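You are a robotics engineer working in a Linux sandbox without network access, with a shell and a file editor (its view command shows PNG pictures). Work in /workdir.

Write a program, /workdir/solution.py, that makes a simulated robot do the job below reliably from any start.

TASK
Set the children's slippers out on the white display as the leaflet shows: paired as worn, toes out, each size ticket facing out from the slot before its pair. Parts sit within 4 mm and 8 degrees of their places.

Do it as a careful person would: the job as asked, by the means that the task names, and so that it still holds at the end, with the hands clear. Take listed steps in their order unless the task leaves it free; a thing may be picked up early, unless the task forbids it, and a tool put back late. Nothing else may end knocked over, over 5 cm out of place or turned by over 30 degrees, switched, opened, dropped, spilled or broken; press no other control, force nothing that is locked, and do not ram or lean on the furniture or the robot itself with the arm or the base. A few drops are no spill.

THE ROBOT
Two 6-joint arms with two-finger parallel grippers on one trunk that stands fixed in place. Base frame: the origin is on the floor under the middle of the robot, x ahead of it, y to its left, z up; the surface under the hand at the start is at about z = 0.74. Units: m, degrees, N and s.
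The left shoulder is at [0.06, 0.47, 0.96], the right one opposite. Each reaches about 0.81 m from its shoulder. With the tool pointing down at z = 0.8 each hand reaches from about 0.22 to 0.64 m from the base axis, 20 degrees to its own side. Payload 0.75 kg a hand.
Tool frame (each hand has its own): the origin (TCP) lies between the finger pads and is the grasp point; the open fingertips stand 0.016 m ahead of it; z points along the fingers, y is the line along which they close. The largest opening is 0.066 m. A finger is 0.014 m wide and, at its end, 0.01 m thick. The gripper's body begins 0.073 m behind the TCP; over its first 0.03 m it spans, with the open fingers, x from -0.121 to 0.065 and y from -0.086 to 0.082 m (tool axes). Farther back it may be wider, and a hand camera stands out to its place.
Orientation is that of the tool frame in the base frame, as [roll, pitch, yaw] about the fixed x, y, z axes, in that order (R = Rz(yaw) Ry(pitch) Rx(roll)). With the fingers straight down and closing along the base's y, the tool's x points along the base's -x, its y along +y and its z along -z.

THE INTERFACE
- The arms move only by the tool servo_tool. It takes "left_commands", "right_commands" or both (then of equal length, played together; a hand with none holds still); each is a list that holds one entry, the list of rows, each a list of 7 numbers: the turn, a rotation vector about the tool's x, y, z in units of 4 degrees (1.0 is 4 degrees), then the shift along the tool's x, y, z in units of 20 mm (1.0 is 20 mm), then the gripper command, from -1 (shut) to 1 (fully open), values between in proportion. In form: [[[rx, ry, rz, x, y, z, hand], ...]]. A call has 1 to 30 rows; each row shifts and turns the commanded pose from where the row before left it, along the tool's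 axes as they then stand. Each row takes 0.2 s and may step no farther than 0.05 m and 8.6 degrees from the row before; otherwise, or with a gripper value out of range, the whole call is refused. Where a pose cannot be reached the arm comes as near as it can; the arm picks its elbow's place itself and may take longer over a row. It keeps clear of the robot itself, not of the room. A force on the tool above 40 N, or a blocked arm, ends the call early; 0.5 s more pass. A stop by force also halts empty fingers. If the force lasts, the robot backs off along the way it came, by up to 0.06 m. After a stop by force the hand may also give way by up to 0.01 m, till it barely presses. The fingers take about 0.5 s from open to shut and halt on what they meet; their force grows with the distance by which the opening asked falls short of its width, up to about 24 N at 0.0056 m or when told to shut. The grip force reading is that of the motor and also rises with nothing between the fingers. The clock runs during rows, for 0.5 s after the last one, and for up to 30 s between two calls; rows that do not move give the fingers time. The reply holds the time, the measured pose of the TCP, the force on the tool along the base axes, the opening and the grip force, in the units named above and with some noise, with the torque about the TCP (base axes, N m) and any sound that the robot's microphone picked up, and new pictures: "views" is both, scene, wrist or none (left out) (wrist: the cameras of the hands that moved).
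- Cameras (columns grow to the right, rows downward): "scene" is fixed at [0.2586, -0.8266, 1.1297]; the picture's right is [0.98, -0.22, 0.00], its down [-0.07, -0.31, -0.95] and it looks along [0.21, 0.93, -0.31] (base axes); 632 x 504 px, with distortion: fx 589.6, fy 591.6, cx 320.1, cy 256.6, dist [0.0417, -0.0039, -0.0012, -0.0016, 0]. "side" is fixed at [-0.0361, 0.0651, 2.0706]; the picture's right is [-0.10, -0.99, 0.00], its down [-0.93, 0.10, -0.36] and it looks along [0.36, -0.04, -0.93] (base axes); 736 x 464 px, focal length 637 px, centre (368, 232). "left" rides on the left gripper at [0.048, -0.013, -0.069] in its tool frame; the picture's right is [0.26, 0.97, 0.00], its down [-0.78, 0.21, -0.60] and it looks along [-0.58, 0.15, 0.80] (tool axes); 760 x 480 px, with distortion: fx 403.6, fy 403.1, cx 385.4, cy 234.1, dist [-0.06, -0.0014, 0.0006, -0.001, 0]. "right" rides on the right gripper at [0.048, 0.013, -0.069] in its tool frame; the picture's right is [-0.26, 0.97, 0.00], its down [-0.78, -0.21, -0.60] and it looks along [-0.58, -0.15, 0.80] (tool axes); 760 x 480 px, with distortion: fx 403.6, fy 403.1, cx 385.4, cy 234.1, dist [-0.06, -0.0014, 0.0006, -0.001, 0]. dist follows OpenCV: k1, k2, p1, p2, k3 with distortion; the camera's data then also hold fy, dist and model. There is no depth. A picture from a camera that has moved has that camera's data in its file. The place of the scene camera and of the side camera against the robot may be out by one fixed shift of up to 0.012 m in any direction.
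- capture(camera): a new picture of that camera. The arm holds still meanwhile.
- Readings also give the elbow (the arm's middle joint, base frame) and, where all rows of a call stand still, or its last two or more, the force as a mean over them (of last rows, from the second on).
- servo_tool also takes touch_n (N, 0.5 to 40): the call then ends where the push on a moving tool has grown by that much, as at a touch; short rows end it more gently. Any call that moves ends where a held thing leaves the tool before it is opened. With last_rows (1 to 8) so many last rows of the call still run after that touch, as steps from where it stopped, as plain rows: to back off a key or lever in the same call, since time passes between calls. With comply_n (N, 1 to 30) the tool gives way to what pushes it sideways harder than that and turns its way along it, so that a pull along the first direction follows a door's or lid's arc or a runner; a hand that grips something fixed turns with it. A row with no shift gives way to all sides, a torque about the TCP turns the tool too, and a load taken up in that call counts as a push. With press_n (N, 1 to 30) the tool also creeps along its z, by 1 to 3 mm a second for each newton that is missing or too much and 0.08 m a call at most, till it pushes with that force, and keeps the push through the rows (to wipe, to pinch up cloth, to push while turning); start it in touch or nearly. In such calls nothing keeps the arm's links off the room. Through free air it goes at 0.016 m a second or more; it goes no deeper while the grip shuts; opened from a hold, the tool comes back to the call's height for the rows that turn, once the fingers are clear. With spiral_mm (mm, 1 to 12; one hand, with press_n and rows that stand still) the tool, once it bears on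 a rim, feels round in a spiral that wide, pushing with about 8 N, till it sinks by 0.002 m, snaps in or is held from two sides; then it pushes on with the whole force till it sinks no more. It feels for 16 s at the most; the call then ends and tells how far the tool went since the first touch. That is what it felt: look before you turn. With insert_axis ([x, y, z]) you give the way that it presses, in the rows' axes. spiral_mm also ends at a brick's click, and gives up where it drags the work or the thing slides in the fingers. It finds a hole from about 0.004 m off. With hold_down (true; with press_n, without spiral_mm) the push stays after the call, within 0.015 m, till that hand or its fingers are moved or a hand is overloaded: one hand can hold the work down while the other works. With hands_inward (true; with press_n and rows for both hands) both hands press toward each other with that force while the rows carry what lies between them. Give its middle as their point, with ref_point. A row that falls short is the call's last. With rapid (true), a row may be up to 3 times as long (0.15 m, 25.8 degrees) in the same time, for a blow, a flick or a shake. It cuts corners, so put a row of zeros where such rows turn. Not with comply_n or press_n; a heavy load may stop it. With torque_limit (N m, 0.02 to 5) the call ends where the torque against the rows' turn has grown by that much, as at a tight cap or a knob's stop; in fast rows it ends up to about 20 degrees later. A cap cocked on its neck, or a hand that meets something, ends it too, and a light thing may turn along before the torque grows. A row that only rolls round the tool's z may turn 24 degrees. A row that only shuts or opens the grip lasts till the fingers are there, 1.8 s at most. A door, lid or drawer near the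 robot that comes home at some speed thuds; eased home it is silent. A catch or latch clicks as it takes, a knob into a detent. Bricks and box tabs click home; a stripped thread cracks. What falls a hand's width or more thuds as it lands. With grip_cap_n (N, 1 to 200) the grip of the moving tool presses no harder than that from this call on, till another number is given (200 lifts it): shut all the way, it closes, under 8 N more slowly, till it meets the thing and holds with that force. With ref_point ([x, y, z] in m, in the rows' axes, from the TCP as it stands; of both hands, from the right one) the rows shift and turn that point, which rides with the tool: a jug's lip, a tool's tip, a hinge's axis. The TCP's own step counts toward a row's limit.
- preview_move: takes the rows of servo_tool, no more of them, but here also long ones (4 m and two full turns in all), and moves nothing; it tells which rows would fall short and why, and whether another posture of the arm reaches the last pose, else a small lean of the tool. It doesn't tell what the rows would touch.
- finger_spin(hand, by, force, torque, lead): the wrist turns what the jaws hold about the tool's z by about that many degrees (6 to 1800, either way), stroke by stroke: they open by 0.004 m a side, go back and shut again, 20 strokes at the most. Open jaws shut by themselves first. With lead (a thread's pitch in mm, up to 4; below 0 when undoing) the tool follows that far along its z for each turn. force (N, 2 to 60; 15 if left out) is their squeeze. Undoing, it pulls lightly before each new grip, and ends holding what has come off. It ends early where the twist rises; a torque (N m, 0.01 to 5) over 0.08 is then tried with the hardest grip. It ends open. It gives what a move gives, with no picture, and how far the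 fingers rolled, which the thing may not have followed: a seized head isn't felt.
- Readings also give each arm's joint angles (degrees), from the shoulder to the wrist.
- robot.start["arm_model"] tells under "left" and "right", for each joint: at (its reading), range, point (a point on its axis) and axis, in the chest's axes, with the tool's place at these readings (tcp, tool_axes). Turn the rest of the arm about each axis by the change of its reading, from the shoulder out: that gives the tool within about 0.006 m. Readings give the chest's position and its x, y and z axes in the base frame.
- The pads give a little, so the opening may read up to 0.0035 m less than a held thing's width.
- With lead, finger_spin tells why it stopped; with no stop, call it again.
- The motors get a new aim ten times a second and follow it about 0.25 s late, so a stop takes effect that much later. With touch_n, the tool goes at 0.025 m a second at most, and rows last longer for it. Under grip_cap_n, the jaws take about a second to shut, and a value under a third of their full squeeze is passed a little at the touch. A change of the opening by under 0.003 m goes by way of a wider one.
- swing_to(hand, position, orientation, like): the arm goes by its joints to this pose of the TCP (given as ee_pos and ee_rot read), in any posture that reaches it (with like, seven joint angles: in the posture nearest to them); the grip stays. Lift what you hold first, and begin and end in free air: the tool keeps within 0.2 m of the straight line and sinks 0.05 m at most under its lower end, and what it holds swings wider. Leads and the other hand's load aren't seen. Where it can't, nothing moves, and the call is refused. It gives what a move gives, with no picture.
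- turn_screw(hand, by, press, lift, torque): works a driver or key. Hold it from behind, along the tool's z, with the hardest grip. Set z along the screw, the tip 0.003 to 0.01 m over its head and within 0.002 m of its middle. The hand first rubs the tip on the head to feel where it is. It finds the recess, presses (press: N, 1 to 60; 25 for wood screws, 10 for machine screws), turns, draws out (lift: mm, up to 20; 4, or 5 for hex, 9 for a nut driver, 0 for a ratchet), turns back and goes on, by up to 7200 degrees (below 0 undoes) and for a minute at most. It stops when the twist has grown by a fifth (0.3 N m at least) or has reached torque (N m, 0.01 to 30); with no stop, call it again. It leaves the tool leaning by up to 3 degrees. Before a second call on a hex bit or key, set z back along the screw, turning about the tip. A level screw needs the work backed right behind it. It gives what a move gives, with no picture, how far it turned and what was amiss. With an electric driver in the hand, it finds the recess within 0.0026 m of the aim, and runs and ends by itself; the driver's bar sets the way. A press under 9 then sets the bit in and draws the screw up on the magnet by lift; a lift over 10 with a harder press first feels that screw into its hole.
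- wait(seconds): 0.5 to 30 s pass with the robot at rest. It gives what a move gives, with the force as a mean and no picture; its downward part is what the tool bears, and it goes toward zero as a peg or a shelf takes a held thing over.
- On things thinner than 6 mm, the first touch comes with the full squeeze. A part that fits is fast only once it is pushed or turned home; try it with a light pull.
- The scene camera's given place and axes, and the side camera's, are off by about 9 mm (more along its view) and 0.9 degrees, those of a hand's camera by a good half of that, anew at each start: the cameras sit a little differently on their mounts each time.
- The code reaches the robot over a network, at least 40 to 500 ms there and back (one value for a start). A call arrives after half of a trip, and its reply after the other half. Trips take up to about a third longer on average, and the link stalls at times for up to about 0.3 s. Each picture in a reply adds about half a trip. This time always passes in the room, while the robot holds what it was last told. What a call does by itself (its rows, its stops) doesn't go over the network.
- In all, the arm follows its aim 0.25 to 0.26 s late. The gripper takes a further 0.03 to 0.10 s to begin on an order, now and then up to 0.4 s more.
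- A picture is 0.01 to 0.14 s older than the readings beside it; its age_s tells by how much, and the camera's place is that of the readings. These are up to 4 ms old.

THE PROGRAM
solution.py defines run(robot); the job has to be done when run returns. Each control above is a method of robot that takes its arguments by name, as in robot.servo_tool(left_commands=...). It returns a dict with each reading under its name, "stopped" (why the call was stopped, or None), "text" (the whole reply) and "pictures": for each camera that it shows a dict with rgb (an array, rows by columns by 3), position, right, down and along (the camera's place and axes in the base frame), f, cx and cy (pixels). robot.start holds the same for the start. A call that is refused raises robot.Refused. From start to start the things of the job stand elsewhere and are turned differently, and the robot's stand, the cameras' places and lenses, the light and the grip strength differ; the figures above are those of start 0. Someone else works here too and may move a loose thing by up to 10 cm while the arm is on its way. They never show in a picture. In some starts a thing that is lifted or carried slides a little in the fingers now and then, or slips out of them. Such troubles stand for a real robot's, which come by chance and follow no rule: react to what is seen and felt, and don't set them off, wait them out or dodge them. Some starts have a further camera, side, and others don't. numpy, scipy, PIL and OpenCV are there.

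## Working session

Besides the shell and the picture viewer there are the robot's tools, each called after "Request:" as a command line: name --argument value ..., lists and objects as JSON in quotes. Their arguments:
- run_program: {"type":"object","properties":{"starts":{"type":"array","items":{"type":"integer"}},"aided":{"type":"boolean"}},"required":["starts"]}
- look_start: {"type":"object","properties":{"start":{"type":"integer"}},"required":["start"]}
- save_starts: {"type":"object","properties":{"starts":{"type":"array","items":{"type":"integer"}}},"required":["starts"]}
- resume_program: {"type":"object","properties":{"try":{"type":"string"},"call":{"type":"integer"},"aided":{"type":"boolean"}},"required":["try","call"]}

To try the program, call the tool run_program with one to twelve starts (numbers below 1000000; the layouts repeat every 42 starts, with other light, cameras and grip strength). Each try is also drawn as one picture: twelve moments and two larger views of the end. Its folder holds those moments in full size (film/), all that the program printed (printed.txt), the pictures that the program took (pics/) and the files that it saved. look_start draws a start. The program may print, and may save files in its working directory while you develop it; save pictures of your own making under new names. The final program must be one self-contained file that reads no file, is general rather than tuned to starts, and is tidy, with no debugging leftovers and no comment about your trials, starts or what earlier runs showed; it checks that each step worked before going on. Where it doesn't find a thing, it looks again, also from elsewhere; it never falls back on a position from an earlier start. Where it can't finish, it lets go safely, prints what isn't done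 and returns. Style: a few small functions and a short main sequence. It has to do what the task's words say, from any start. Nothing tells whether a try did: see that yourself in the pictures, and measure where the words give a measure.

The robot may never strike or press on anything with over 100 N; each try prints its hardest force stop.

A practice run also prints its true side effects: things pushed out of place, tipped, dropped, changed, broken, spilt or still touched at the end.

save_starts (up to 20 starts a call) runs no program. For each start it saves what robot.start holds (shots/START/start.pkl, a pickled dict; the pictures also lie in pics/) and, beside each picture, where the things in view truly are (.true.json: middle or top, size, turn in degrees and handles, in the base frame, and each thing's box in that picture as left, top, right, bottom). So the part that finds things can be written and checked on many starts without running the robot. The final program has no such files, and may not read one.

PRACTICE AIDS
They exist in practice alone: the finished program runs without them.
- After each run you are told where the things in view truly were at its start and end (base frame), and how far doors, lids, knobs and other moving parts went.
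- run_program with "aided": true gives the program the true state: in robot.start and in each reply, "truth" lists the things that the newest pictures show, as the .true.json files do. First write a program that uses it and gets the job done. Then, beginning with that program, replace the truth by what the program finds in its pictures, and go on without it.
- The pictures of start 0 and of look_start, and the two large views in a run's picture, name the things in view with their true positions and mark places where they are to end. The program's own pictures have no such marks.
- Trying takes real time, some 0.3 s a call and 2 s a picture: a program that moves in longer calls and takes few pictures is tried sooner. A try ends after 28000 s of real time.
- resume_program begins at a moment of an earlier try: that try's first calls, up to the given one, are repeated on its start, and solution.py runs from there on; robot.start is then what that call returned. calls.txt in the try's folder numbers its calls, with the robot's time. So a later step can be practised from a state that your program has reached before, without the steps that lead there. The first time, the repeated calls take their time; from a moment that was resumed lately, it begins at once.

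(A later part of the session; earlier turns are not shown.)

Request:
run_program --starts '[108,113,189,83,94]'

```text
start 108: the program ran to its end; ended at 1766 s after 772 calls; force stops 0; side effects: none; picture: runs/047_start108/film.png
truly, at the start (base frame, m): small right-foot pink mule middle [0.412, 0.272, 0.765], turned -97.0 degrees; small left-foot pink mule middle [0.382, -0.026, 0.765], turned 94.0 degrees; pink size ticket middle [0.677, -0.321, 0.767], turned -74.0 degrees; small right-foot purple rabbit slipper middle [0.376, -0.219, 0.768], turned 83.0 degrees; small left-foot purple rabbit slipper middle [0.385, 0.072, 0.768], turned -88.0 degrees; purple size ticket middle [0.608, -0.341, 0.767], turned -74.0 degrees; small right-foot black cat slipper middle [0.379, -0.122, 0.769], turned -95.0 degrees; small left-foot black cat slipper middle [0.394, 0.362, 0.77], turned 92.0 degrees; black size ticket middle [0.712, -0.311, 0.767], turned -74.0 degrees; small right-foot grey bear slipper middle [0.388, 0.169, 0.773], turned 86.0 degrees; small left-foot grey bear slipper middle [0.373, -0.316, 0.773], turned -90.0 degrees; grey size ticket middle [0.643, -0.331, 0.767], turned -74.0 degrees; long carton tray middle [0.384, 0.023, 0.753], turned -92.0 degrees
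truly, at the end (base frame, m): small right-foot pink mule middle [0.608, 0.35, 0.791], turned -96.0 degrees; small left-foot pink mule middle [0.606, 0.275, 0.791], turned -84.0 degrees; pink size ticket middle [0.507, 0.312, 0.765], turned -90.0 degrees; small right-foot purple rabbit slipper middle [0.607, 0.192, 0.794], turned -94.0 degrees; small left-foot purple rabbit slipper middle [0.607, 0.116, 0.794], turned -87.0 degrees; purple size ticket middle [0.507, 0.155, 0.765], turned -90.0 degrees; small right-foot black cat slipper middle [0.606, 0.034, 0.795], turned -93.0 degrees; small left-foot black cat slipper middle [0.606, -0.04, 0.796], turned -87.0 degrees; black size ticket middle [0.507, -0.004, 0.765], turned -90.0 degrees; small right-foot grey bear slipper middle [0.605, -0.124, 0.799], turned -92.0 degrees; small left-foot grey bear slipper middle [0.606, -0.199, 0.799], turned -89.0 degrees; grey size ticket middle [0.507, -0.162, 0.765], turned -90.0 degrees; yellow scent wick middle [0.41, -0.55, 0.762], turned 90.0 degrees; red-dot baby slipper middle [0.36, 0.475, 0.756], turned -87.0 degrees; pink gift box right front ear middle [0.312, 0.633, 0.741], turned to -0.0 degrees (shut 90.0, open 0.0); green scent jar middle [0.4, -0.64, 0.77], turned -91.0 degrees
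truly, parts that move: pink gift box right front ear turns from 90 (shut) to 0 (open) degrees: -0 at the start, -0 to -0 on the way, -0 at the end; pink gift box right inner wall turns from 90 (shut) to 0 (open) degrees: 0 at the start, 0 to 0 on the way, 0 at the end; pink gift box right wall top turns from 90 (shut) to 0 (open) degrees: 0 at the start, 0 to 0 on the way, 0 at the end; pink gift box right back ear turns from 90 (shut) to 0 (open) degrees: 0 at the start, 0 to 0 on the way, 0 at the end; pink gift box right outer wall turns from 90 (shut) to 0 (open) degrees: 0 at the start, 0 to 0 on the way, 0 at the end; pink gift box right lid wing turns from 90 (shut) to 0 (open) degrees: 0 at the start, 0 to 0 on the way, 0 at the end
Setback: the left arm was stopped: stopped in row 9 (left hand): the held thing left the tool; the commanded pose is now the measured one.
Setback: the right black slipper seems to have been moved.
Setback: the right black slipper is not where it was.
All slippers and tickets are in place.

start 113: the program ran to its end; ended at 1278 s after 709 calls; force stops 0; side effects: none; picture: runs/047_start113/film.png
truly, at the start (base frame, m): small right-foot pink mule middle [0.382, 0.207, 0.765], turned -95.0 degrees; small left-foot pink mule middle [0.38, -0.084, 0.765], turned 96.0 degrees; pink size ticket middle [0.652, -0.403, 0.767], turned -87.0 degrees; small right-foot purple rabbit slipper middle [0.379, -0.277, 0.768], turned 85.0 degrees; small left-foot purple rabbit slipper middle [0.381, 0.014, 0.768], turned -86.0 degrees; purple size ticket middle [0.58, -0.407, 0.767], turned -87.0 degrees; small right-foot black cat slipper middle [0.379, -0.181, 0.769], turned -93.0 degrees; small left-foot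 black cat slipper middle [0.383, 0.304, 0.77], turned 94.0 degrees; black size ticket middle [0.688, -0.401, 0.767], turned -87.0 degrees; small right-foot grey bear slipper middle [0.382, 0.111, 0.773], turned 88.0 degrees; small left-foot grey bear slipper middle [0.378, -0.374, 0.773], turned -88.0 degrees; grey size ticket middle [0.616, -0.405, 0.767], turned -87.0 degrees; long carton tray middle [0.381, -0.035, 0.753], turned -90.0 degrees; red-dot baby slipper middle [0.36, 0.425, 0.756], turned -87.0 degrees
truly, at the end (base frame, m): small right-foot pink mule middle [0.606, 0.299, 0.791], turned -96.0 degrees; small left-foot pink mule middle [0.605, 0.225, 0.791], turned -83.0 degrees; pink size ticket middle [0.507, 0.262, 0.765], turned -90.0 degrees; small right-foot purple rabbit slipper middle [0.605, 0.142, 0.794], turned -93.0 degrees; small left-foot purple rabbit slipper middle [0.606, 0.067, 0.794], turned -87.0 degrees; purple size ticket middle [0.506, 0.104, 0.765], turned -90.0 degrees; small right-foot black cat slipper middle [0.606, -0.017, 0.795], turned -94.0 degrees; small left-foot black cat slipper middle [0.607, -0.092, 0.796], turned -87.0 degrees; black size ticket middle [0.506, -0.054, 0.765], turned -90.0 degrees; small right-foot grey bear slipper middle [0.605, -0.175, 0.799], turned -91.0 degrees; small left-foot grey bear slipper middle [0.605, -0.248, 0.799], turned -88.0 degrees; grey size ticket middle [0.507, -0.212, 0.765], turned -90.0 degrees; pink gift box right front ear middle [0.312, 0.583, 0.741], turned to -0.0 degrees (shut 90.0, open 0.0); red-dot baby slipper middle [0.36, 0.425, 0.756], turned -87.0 degrees; yellow scent wick middle [0.41, -0.6, 0.762], turned 90.0 degrees; pink gift box right wall top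 middle [0.403, 0.542, 0.741], turned to 0.0 degrees (shut 90.0, open 0.0)
truly, parts that move: pink gift box right front ear turns from 90 (shut) to 0 (open) degrees: -0 at the start, -0 to -0 on the way, -0 at the end; pink gift box right wall top turns from 90 (shut) to 0 (open) degrees: 0 at the start, 0 to 0 on the way, 0 at the end; pink gift box right inner wall turns from 90 (shut) to 0 (open) degrees: 0 at the start, 0 to 0 on the way, 0 at the end; pink gift box right outer wall turns from 90 (shut) to 0 (open) degrees: 0 at the start, 0 to 0 on the way, 0 at the end; pink gift box right back ear turns from 90 (shut) to 0 (open) degrees: 0 at the start, 0 to 0 on the way, 0 at the end; pink gift box right lid wing turns from 90 (shut) to 0 (open) degrees: 0 at the start, 0 to 0 on the way, 0 at the end
All slippers and tickets are in place.

start 189: the program ran to its end; ended at 2095 s after 951 calls; force stops 0; side effects: none; picture: runs/047_start189/film.png
truly, at the start (base frame, m): small right-foot pink mule middle [0.44, 0.306, 0.765], turned -95.0 degrees; small left-foot pink mule middle [0.439, 0.015, 0.765], turned 96.0 degrees; pink size ticket middle [0.677, -0.316, 0.767], turned -88.0 degrees; small right-foot purple rabbit slipper middle [0.438, -0.178, 0.768], turned 85.0 degrees; small left-foot purple rabbit slipper middle [0.439, 0.113, 0.768], turned -86.0 degrees; purple size ticket middle [0.605, -0.318, 0.767], turned -88.0 degrees; small right-foot black cat slipper middle [0.438, -0.082, 0.769], turned -93.0 degrees; small left-foot black cat slipper middle [0.441, 0.403, 0.77], turned 94.0 degrees; black size ticket middle [0.713, -0.315, 0.767], turned -88.0 degrees; small right-foot grey bear slipper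 middle [0.44, 0.21, 0.773], turned 88.0 degrees; small left-foot grey bear slipper middle [0.437, -0.275, 0.773], turned -88.0 degrees; grey size ticket middle [0.641, -0.317, 0.767], turned -88.0 degrees; green scent jar middle [0.45, -0.59, 0.77], turned -91.0 degrees; yellow scent wick middle [0.46, -0.5, 0.762], turned 90.0 degrees; yellow scent jar middle [0.545, -0.59, 0.77], turned -80.0 degrees; tester base middle [0.53, -0.77, 0.754], turned -90.0 degrees
truly, at the end (base frame, m): small right-foot pink mule middle [0.655, 0.398, 0.791], turned -96.0 degrees; small left-foot pink mule middle [0.656, 0.323, 0.791], turned -84.0 degrees; pink size ticket middle [0.556, 0.362, 0.765], turned -90.0 degrees; small right-foot purple rabbit slipper middle [0.654, 0.24, 0.794], turned -94.0 degrees; small left-foot purple rabbit slipper middle [0.656, 0.166, 0.794], turned -86.0 degrees; purple size ticket middle [0.557, 0.204, 0.765], turned -90.0 degrees; small right-foot black cat slipper middle [0.656, 0.083, 0.795], turned -93.0 degrees; small left-foot black cat slipper middle [0.657, 0.009, 0.796], turned -87.0 degrees; black size ticket middle [0.556, 0.046, 0.765], turned -90.0 degrees; small right-foot grey bear slipper middle [0.655, -0.075, 0.799], turned -92.0 degrees; small left-foot grey bear slipper middle [0.655, -0.151, 0.799], turned -88.0 degrees; grey size ticket middle [0.556, -0.112, 0.765], turned -90.0 degrees; red-dot baby slipper middle [0.41, 0.525, 0.756], turned -87.0 degrees; green scent jar middle [0.45, -0.59, 0.77], turned -91.0 degrees; yellow scent wick middle [0.46, -0.5, 0.762], turned 90.0 degrees; pink gift box right inner wall middle [0.453, 0.609, 0.741], turned to 0.0 degrees (shut 90.0, open 0.0)
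truly, parts that move: pink gift box right front ear turns from 90 (shut) to 0 (open) degrees: -0 at the start, -0 to -0 on the way, -0 at the end; pink gift box right inner wall turns from 90 (shut) to 0 (open) degrees: 0 at the start, 0 to 0 on the way, 0 at the end; pink gift box right wall top turns from 90 (shut) to 0 (open) degrees: 0 at the start, 0 to 0 on the way, 0 at the end; pink gift box right back ear turns from 90 (shut) to 0 (open) degrees: 0 at the start, 0 to 0 on the way, 0 at the end; pink gift box right outer wall turns from 90 (shut) to 0 (open) degrees: 0 at the start, 0 to 0 on the way, 0 at the end; pink gift box right lid wing turns from 90 (shut) to 0 (open) degrees: 0 at the start, 0 to 0 on the way, 0 at the end
Setback: the left arm was stopped: stopped in row 10 (left hand): the held thing left the tool; the commanded pose is now the measured one.
Setback: the right arm was stopped: stopped in row 10 (right hand): the held thing left the tool; the commanded pose is now the measured one.
Setback: the left arm was stopped: stopped in row 8 (left hand): the held thing left the tool; the commanded pose is now the measured one.
All slippers and tickets are in place.

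start 83: the program ran to its end; ended at 1605 s after 731 calls; force stops 0; side effects: none; picture: runs/047_start83/film.png
truly, at the start (base frame, m): small right-foot pink mule middle [0.374, 0.312, 0.765], turned -96.0 degrees; small left-foot pink mule middle [0.369, 0.021, 0.765], turned 95.0 degrees; pink size ticket middle [0.618, -0.315, 0.767], turned -94.0 degrees; small right-foot purple rabbit slipper middle [0.366, -0.172, 0.768], turned 84.0 degrees; small left-foot purple rabbit slipper middle [0.371, 0.119, 0.768], turned -87.0 degrees; purple size ticket middle [0.546, -0.31, 0.767], turned -94.0 degrees; small right-foot black cat slipper middle [0.368, -0.076, 0.769], turned -94.0 degrees; small left-foot black cat slipper middle [0.376, 0.409, 0.77], turned 93.0 degrees; black size ticket middle [0.654, -0.317, 0.767], turned -94.0 degrees; small right-foot grey bear slipper middle [0.372, 0.216, 0.773], turned 87.0 degrees; small left-foot grey bear slipper middle [0.364, -0.269, 0.773], turned -89.0 degrees; grey size ticket middle [0.582, -0.313, 0.767], turned -94.0 degrees; long carton tray middle [0.37, 0.07, 0.753], turned -91.0 degrees; ticket holder middle [0.6, -0.314, 0.75], turned -94.0 degrees
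truly, at the end (base frame, m): small right-foot pink mule middle [0.605, 0.399, 0.791], turned -96.0 degrees; small left-foot pink mule middle [0.606, 0.325, 0.791], turned -84.0 degrees; pink size ticket middle [0.506, 0.362, 0.765], turned -90.0 degrees; small right-foot purple rabbit slipper middle [0.604, 0.24, 0.794], turned -94.0 degrees; small left-foot purple rabbit slipper middle [0.607, 0.165, 0.794], turned -87.0 degrees; purple size ticket middle [0.507, 0.204, 0.765], turned -90.0 degrees; small right-foot black cat slipper middle [0.605, 0.083, 0.795], turned -93.0 degrees; small left-foot black cat slipper middle [0.608, 0.008, 0.796], turned -86.0 degrees; black size ticket middle [0.507, 0.046, 0.765], turned -90.0 degrees; small right-foot grey bear slipper middle [0.606, -0.073, 0.799], turned -93.0 degrees; small left-foot grey bear slipper middle [0.605, -0.149, 0.799], turned -88.0 degrees; grey size ticket middle [0.506, -0.112, 0.765], turned -90.0 degrees; red-dot baby slipper middle [0.36, 0.525, 0.756], turned -87.0 degrees; green scent jar middle [0.4, -0.59, 0.77], turned -91.0 degrees; yellow scent wick middle [0.41, -0.5, 0.762], turned 90.0 degrees; pink gift box right inner wall middle [0.403, 0.609, 0.741], turned to 0.0 degrees (shut 90.0, open 0.0)
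truly, parts that move: pink gift box right inner wall turns from 90 (shut) to 0 (open) degrees: 0 at the start, 0 to 0 on the way, 0 at the end; pink gift box right front ear turns from 90 (shut) to 0 (open) degrees: -0 at the start, -0 to -0 on the way, -0 at the end; pink gift box right wall top turns from 90 (shut) to 0 (open) degrees: 0 at the start, 0 to 0 on the way, 0 at the end; pink gift box right outer wall turns from 90 (shut) to 0 (open) degrees: 0 at the start, 0 to 0 on the way, 0 at the end
Setback: the left arm was stopped: stopped in row 9 (left hand): the held thing left the tool; the commanded pose is now the measured one.
All slippers and tickets are in place.

start 94: the program ran to its end; ended at 1488 s after 746 calls; force stops 0; side effects: none; picture: runs/047_start94/film.png
truly, at the start (base frame, m): small right-foot pink mule middle [0.371, 0.285, 0.765], turned -95.0 degrees; small left-foot pink mule middle [0.369, -0.006, 0.765], turned 96.0 degrees; pink size ticket middle [0.583, -0.287, 0.767], turned -90.0 degrees; small right-foot purple rabbit slipper middle [0.367, -0.199, 0.768], turned 85.0 degrees; small left-foot purple rabbit slipper middle [0.369, 0.092, 0.768], turned -86.0 degrees; purple size ticket middle [0.511, -0.286, 0.767], turned -90.0 degrees; small right-foot black cat slipper middle [0.368, -0.103, 0.769], turned -93.0 degrees; small left-foot black cat slipper middle [0.372, 0.382, 0.77], turned 94.0 degrees; black size ticket middle [0.619, -0.287, 0.767], turned -90.0 degrees; small right-foot grey bear slipper middle [0.37, 0.189, 0.773], turned 88.0 degrees; small left-foot grey bear slipper middle [0.366, -0.296, 0.773], turned -88.0 degrees; grey size ticket middle [0.547, -0.287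, 0.767], turned -90.0 degrees; long carton tray middle [0.369, 0.043, 0.753], turned -90.0 degrees; ticket holder middle [0.565, -0.287, 0.75], turned -90.0 degrees; red-dot baby slipper middle [0.36, 0.525, 0.756], turned -87.0 degrees
truly, at the end (base frame, m): small right-foot pink mule middle [0.605, 0.398, 0.791], turned -96.0 degrees; small left-foot pink mule middle [0.605, 0.325, 0.791], turned -84.0 degrees; pink size ticket middle [0.506, 0.362, 0.765], turned -90.0 degrees; small right-foot purple rabbit slipper middle [0.606, 0.241, 0.794], turned -94.0 degrees; small left-foot purple rabbit slipper middle [0.606, 0.165, 0.794], turned -86.0 degrees; purple size ticket middle [0.507, 0.204, 0.765], turned -90.0 degrees; small right-foot black cat slipper middle [0.606, 0.083, 0.795], turned -93.0 degrees; small left-foot black cat slipper middle [0.605, 0.008, 0.796], turned -87.0 degrees; black size ticket middle [0.507, 0.046, 0.765], turned -90.0 degrees; small right-foot grey bear slipper middle [0.605, -0.074, 0.799], turned -92.0 degrees; small left-foot grey bear slipper middle [0.607, -0.148, 0.799], turned -89.0 degrees; grey size ticket middle [0.506, -0.112, 0.765], turned -90.0 degrees; red-dot baby slipper middle [0.36, 0.525, 0.756], turned -87.0 degrees; green scent jar middle [0.4, -0.59, 0.77], turned -91.0 degrees; yellow scent wick middle [0.41, -0.5, 0.762], turned 90.0 degrees; pink gift box right inner wall middle [0.403, 0.609, 0.741], turned to 0.0 degrees (shut 90.0, open 0.0)
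truly, parts that move: pink gift box right inner wall turns from 90 (shut) to 0 (open) degrees: 0 at the start, 0 to 0 on the way, 0 at the end; pink gift box right front ear turns from 90 (shut) to 0 (open) degrees: -0 at the start, -0 to -0 on the way, -0 at the end; pink gift box right wall top turns from 90 (shut) to 0 (open) degrees: 0 at the start, 0 to 0 on the way, 0 at the end
All slippers and tickets are in place.
```

View /workdir/runs/047_start189/film.png

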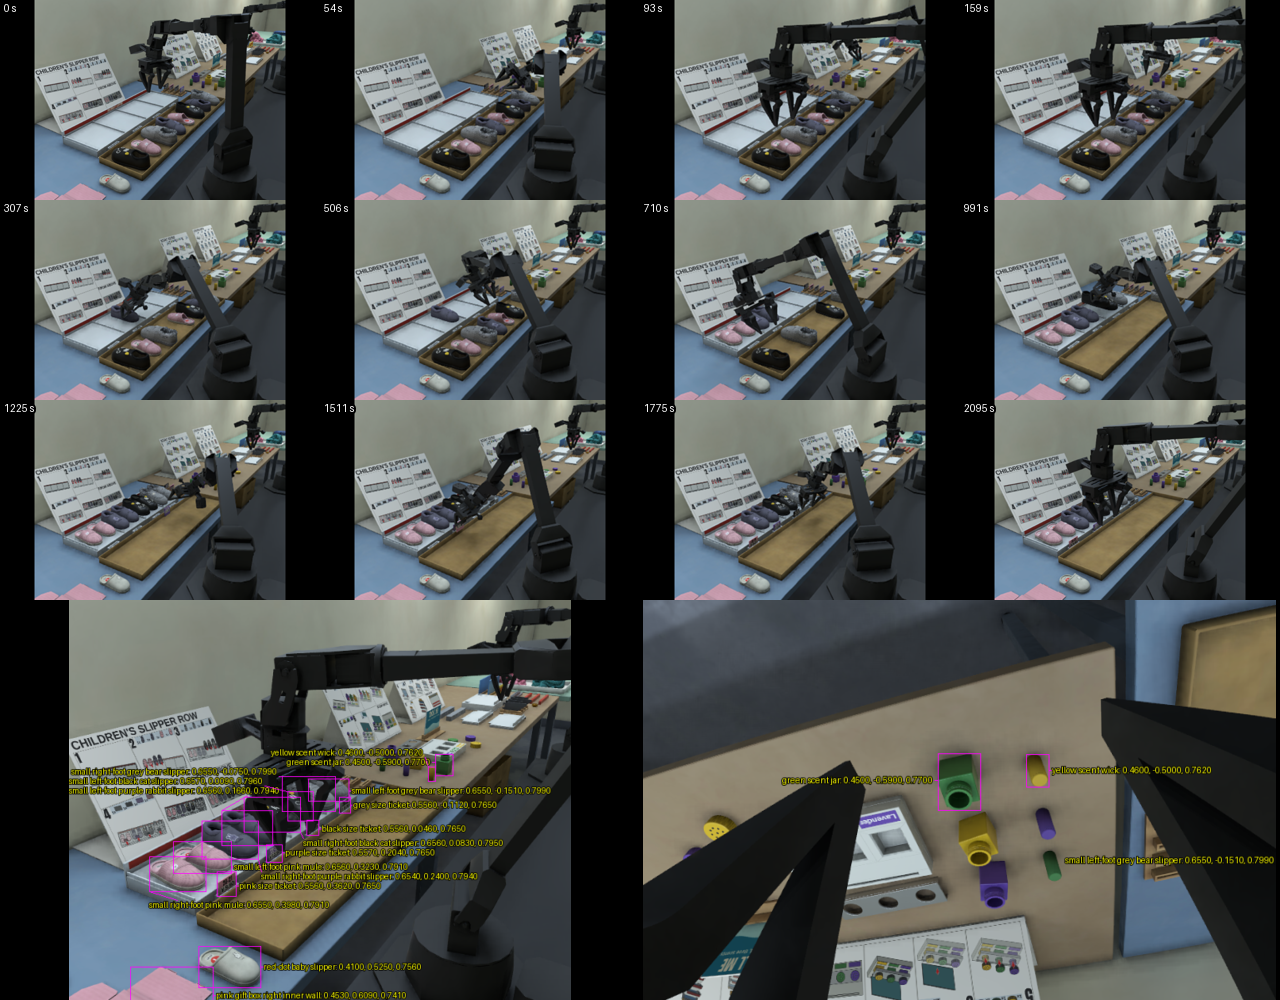

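View /workdir/runs/047_start108/film.png

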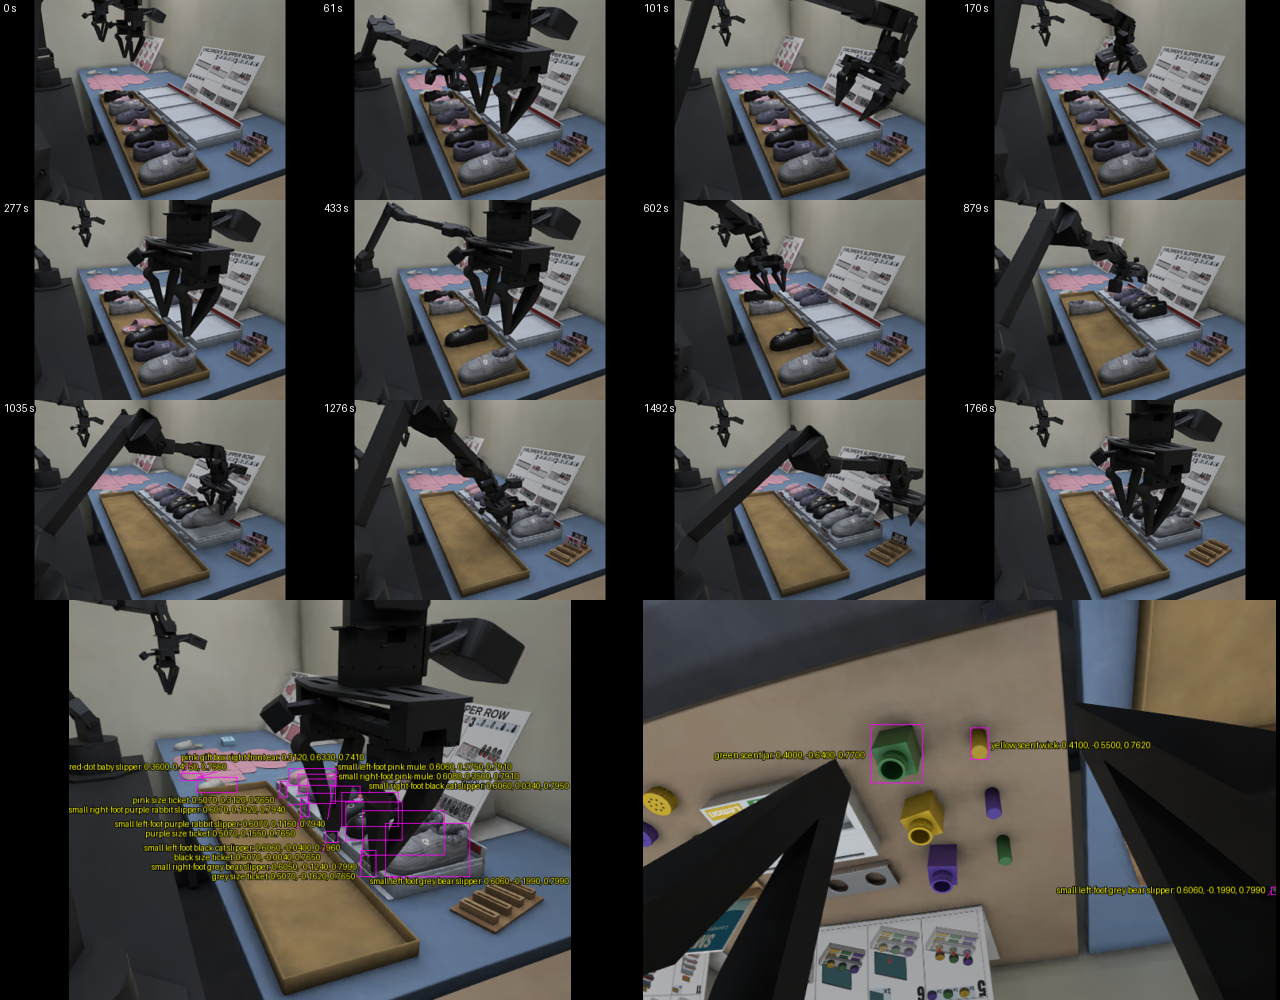

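```bash
cd /workdir; cat src/[a-y]_*.py | cmp - solution.py && echo same; for d in runs/046_* runs/047_*; do echo "== $d: $(grep -c 'left the tool' $d/printed.txt) slips"; cat $d/printed.txt | cut -c1-150; done; grep -nE "open\(|truth|imwrite|pickle|np\.load|np\.save" solution.py
```

```text
same
== runs/046_start102: 1 slips
Setback: the left arm was stopped: stopped in row 8 (left hand): the held thing left the tool; the commanded pose is now the measured one.
All slippers and tickets are in place.
== runs/046_start175: 0 slips
Setback: the right grey slipper seems to have been moved.
Setback: the right grey slipper is not where it was.
Setback: the pink ticket is not where it was.
Setback: the pink ticket is not where it was.
All slippers and tickets are in place.
== runs/046_start85: 2 slips
Setback: the right arm was stopped: stopped in row 9 (right hand): the held thing left the tool; the commanded pose is now the measured one.
Setback: the left arm was stopped: stopped in row 9 (left hand): the held thing left the tool; the commanded pose is now the measured one.
All slippers and tickets are in place.
== runs/046_start88: 2 slips
Setback: the left arm was stopped: stopped in row 9 (left hand): the held thing left the tool; the commanded pose is now the measured one.
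Setback: the right arm was stopped: stopped in row 8 (right hand): the held thing left the tool; the commanded pose is now the measured one.
All slippers and tickets are in place.
== runs/046_start93: 1 slips
Setback: the left arm was stopped: stopped in row 8 (left hand): the held thing left the tool; the commanded pose is now the measured one.
All slippers and tickets are in place.
== runs/047_start108: 1 slips
Setback: the left arm was stopped: stopped in row 9 (left hand): the held thing left the tool; the commanded pose is now the measured one.
Setback: the right black slipper seems to have been moved.
Setback: the right black slipper is not where it was.
All slippers and tickets are in place.
== runs/047_start113: 0 slips
All slippers and tickets are in place.
== runs/047_start189: 3 slips
Setback: the left arm was stopped: stopped in row 10 (left hand): the held thing left the tool; the commanded pose is now the measured one.
Setback: the right arm was stopped: stopped in row 10 (right hand): the held thing left the tool; the commanded pose is now the measured one.
Setback: the left arm was stopped: stopped in row 8 (left hand): the held thing left the tool; the commanded pose is now the measured one.
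All slippers and tickets are in place.
== runs/047_start83: 1 slips
Setback: the left arm was stopped: stopped in row 9 (left hand): the held thing left the tool; the commanded pose is now the measured one.
All slippers and tickets are in place.
== runs/047_start94: 0 slips
All slippers and tickets are in place.
```

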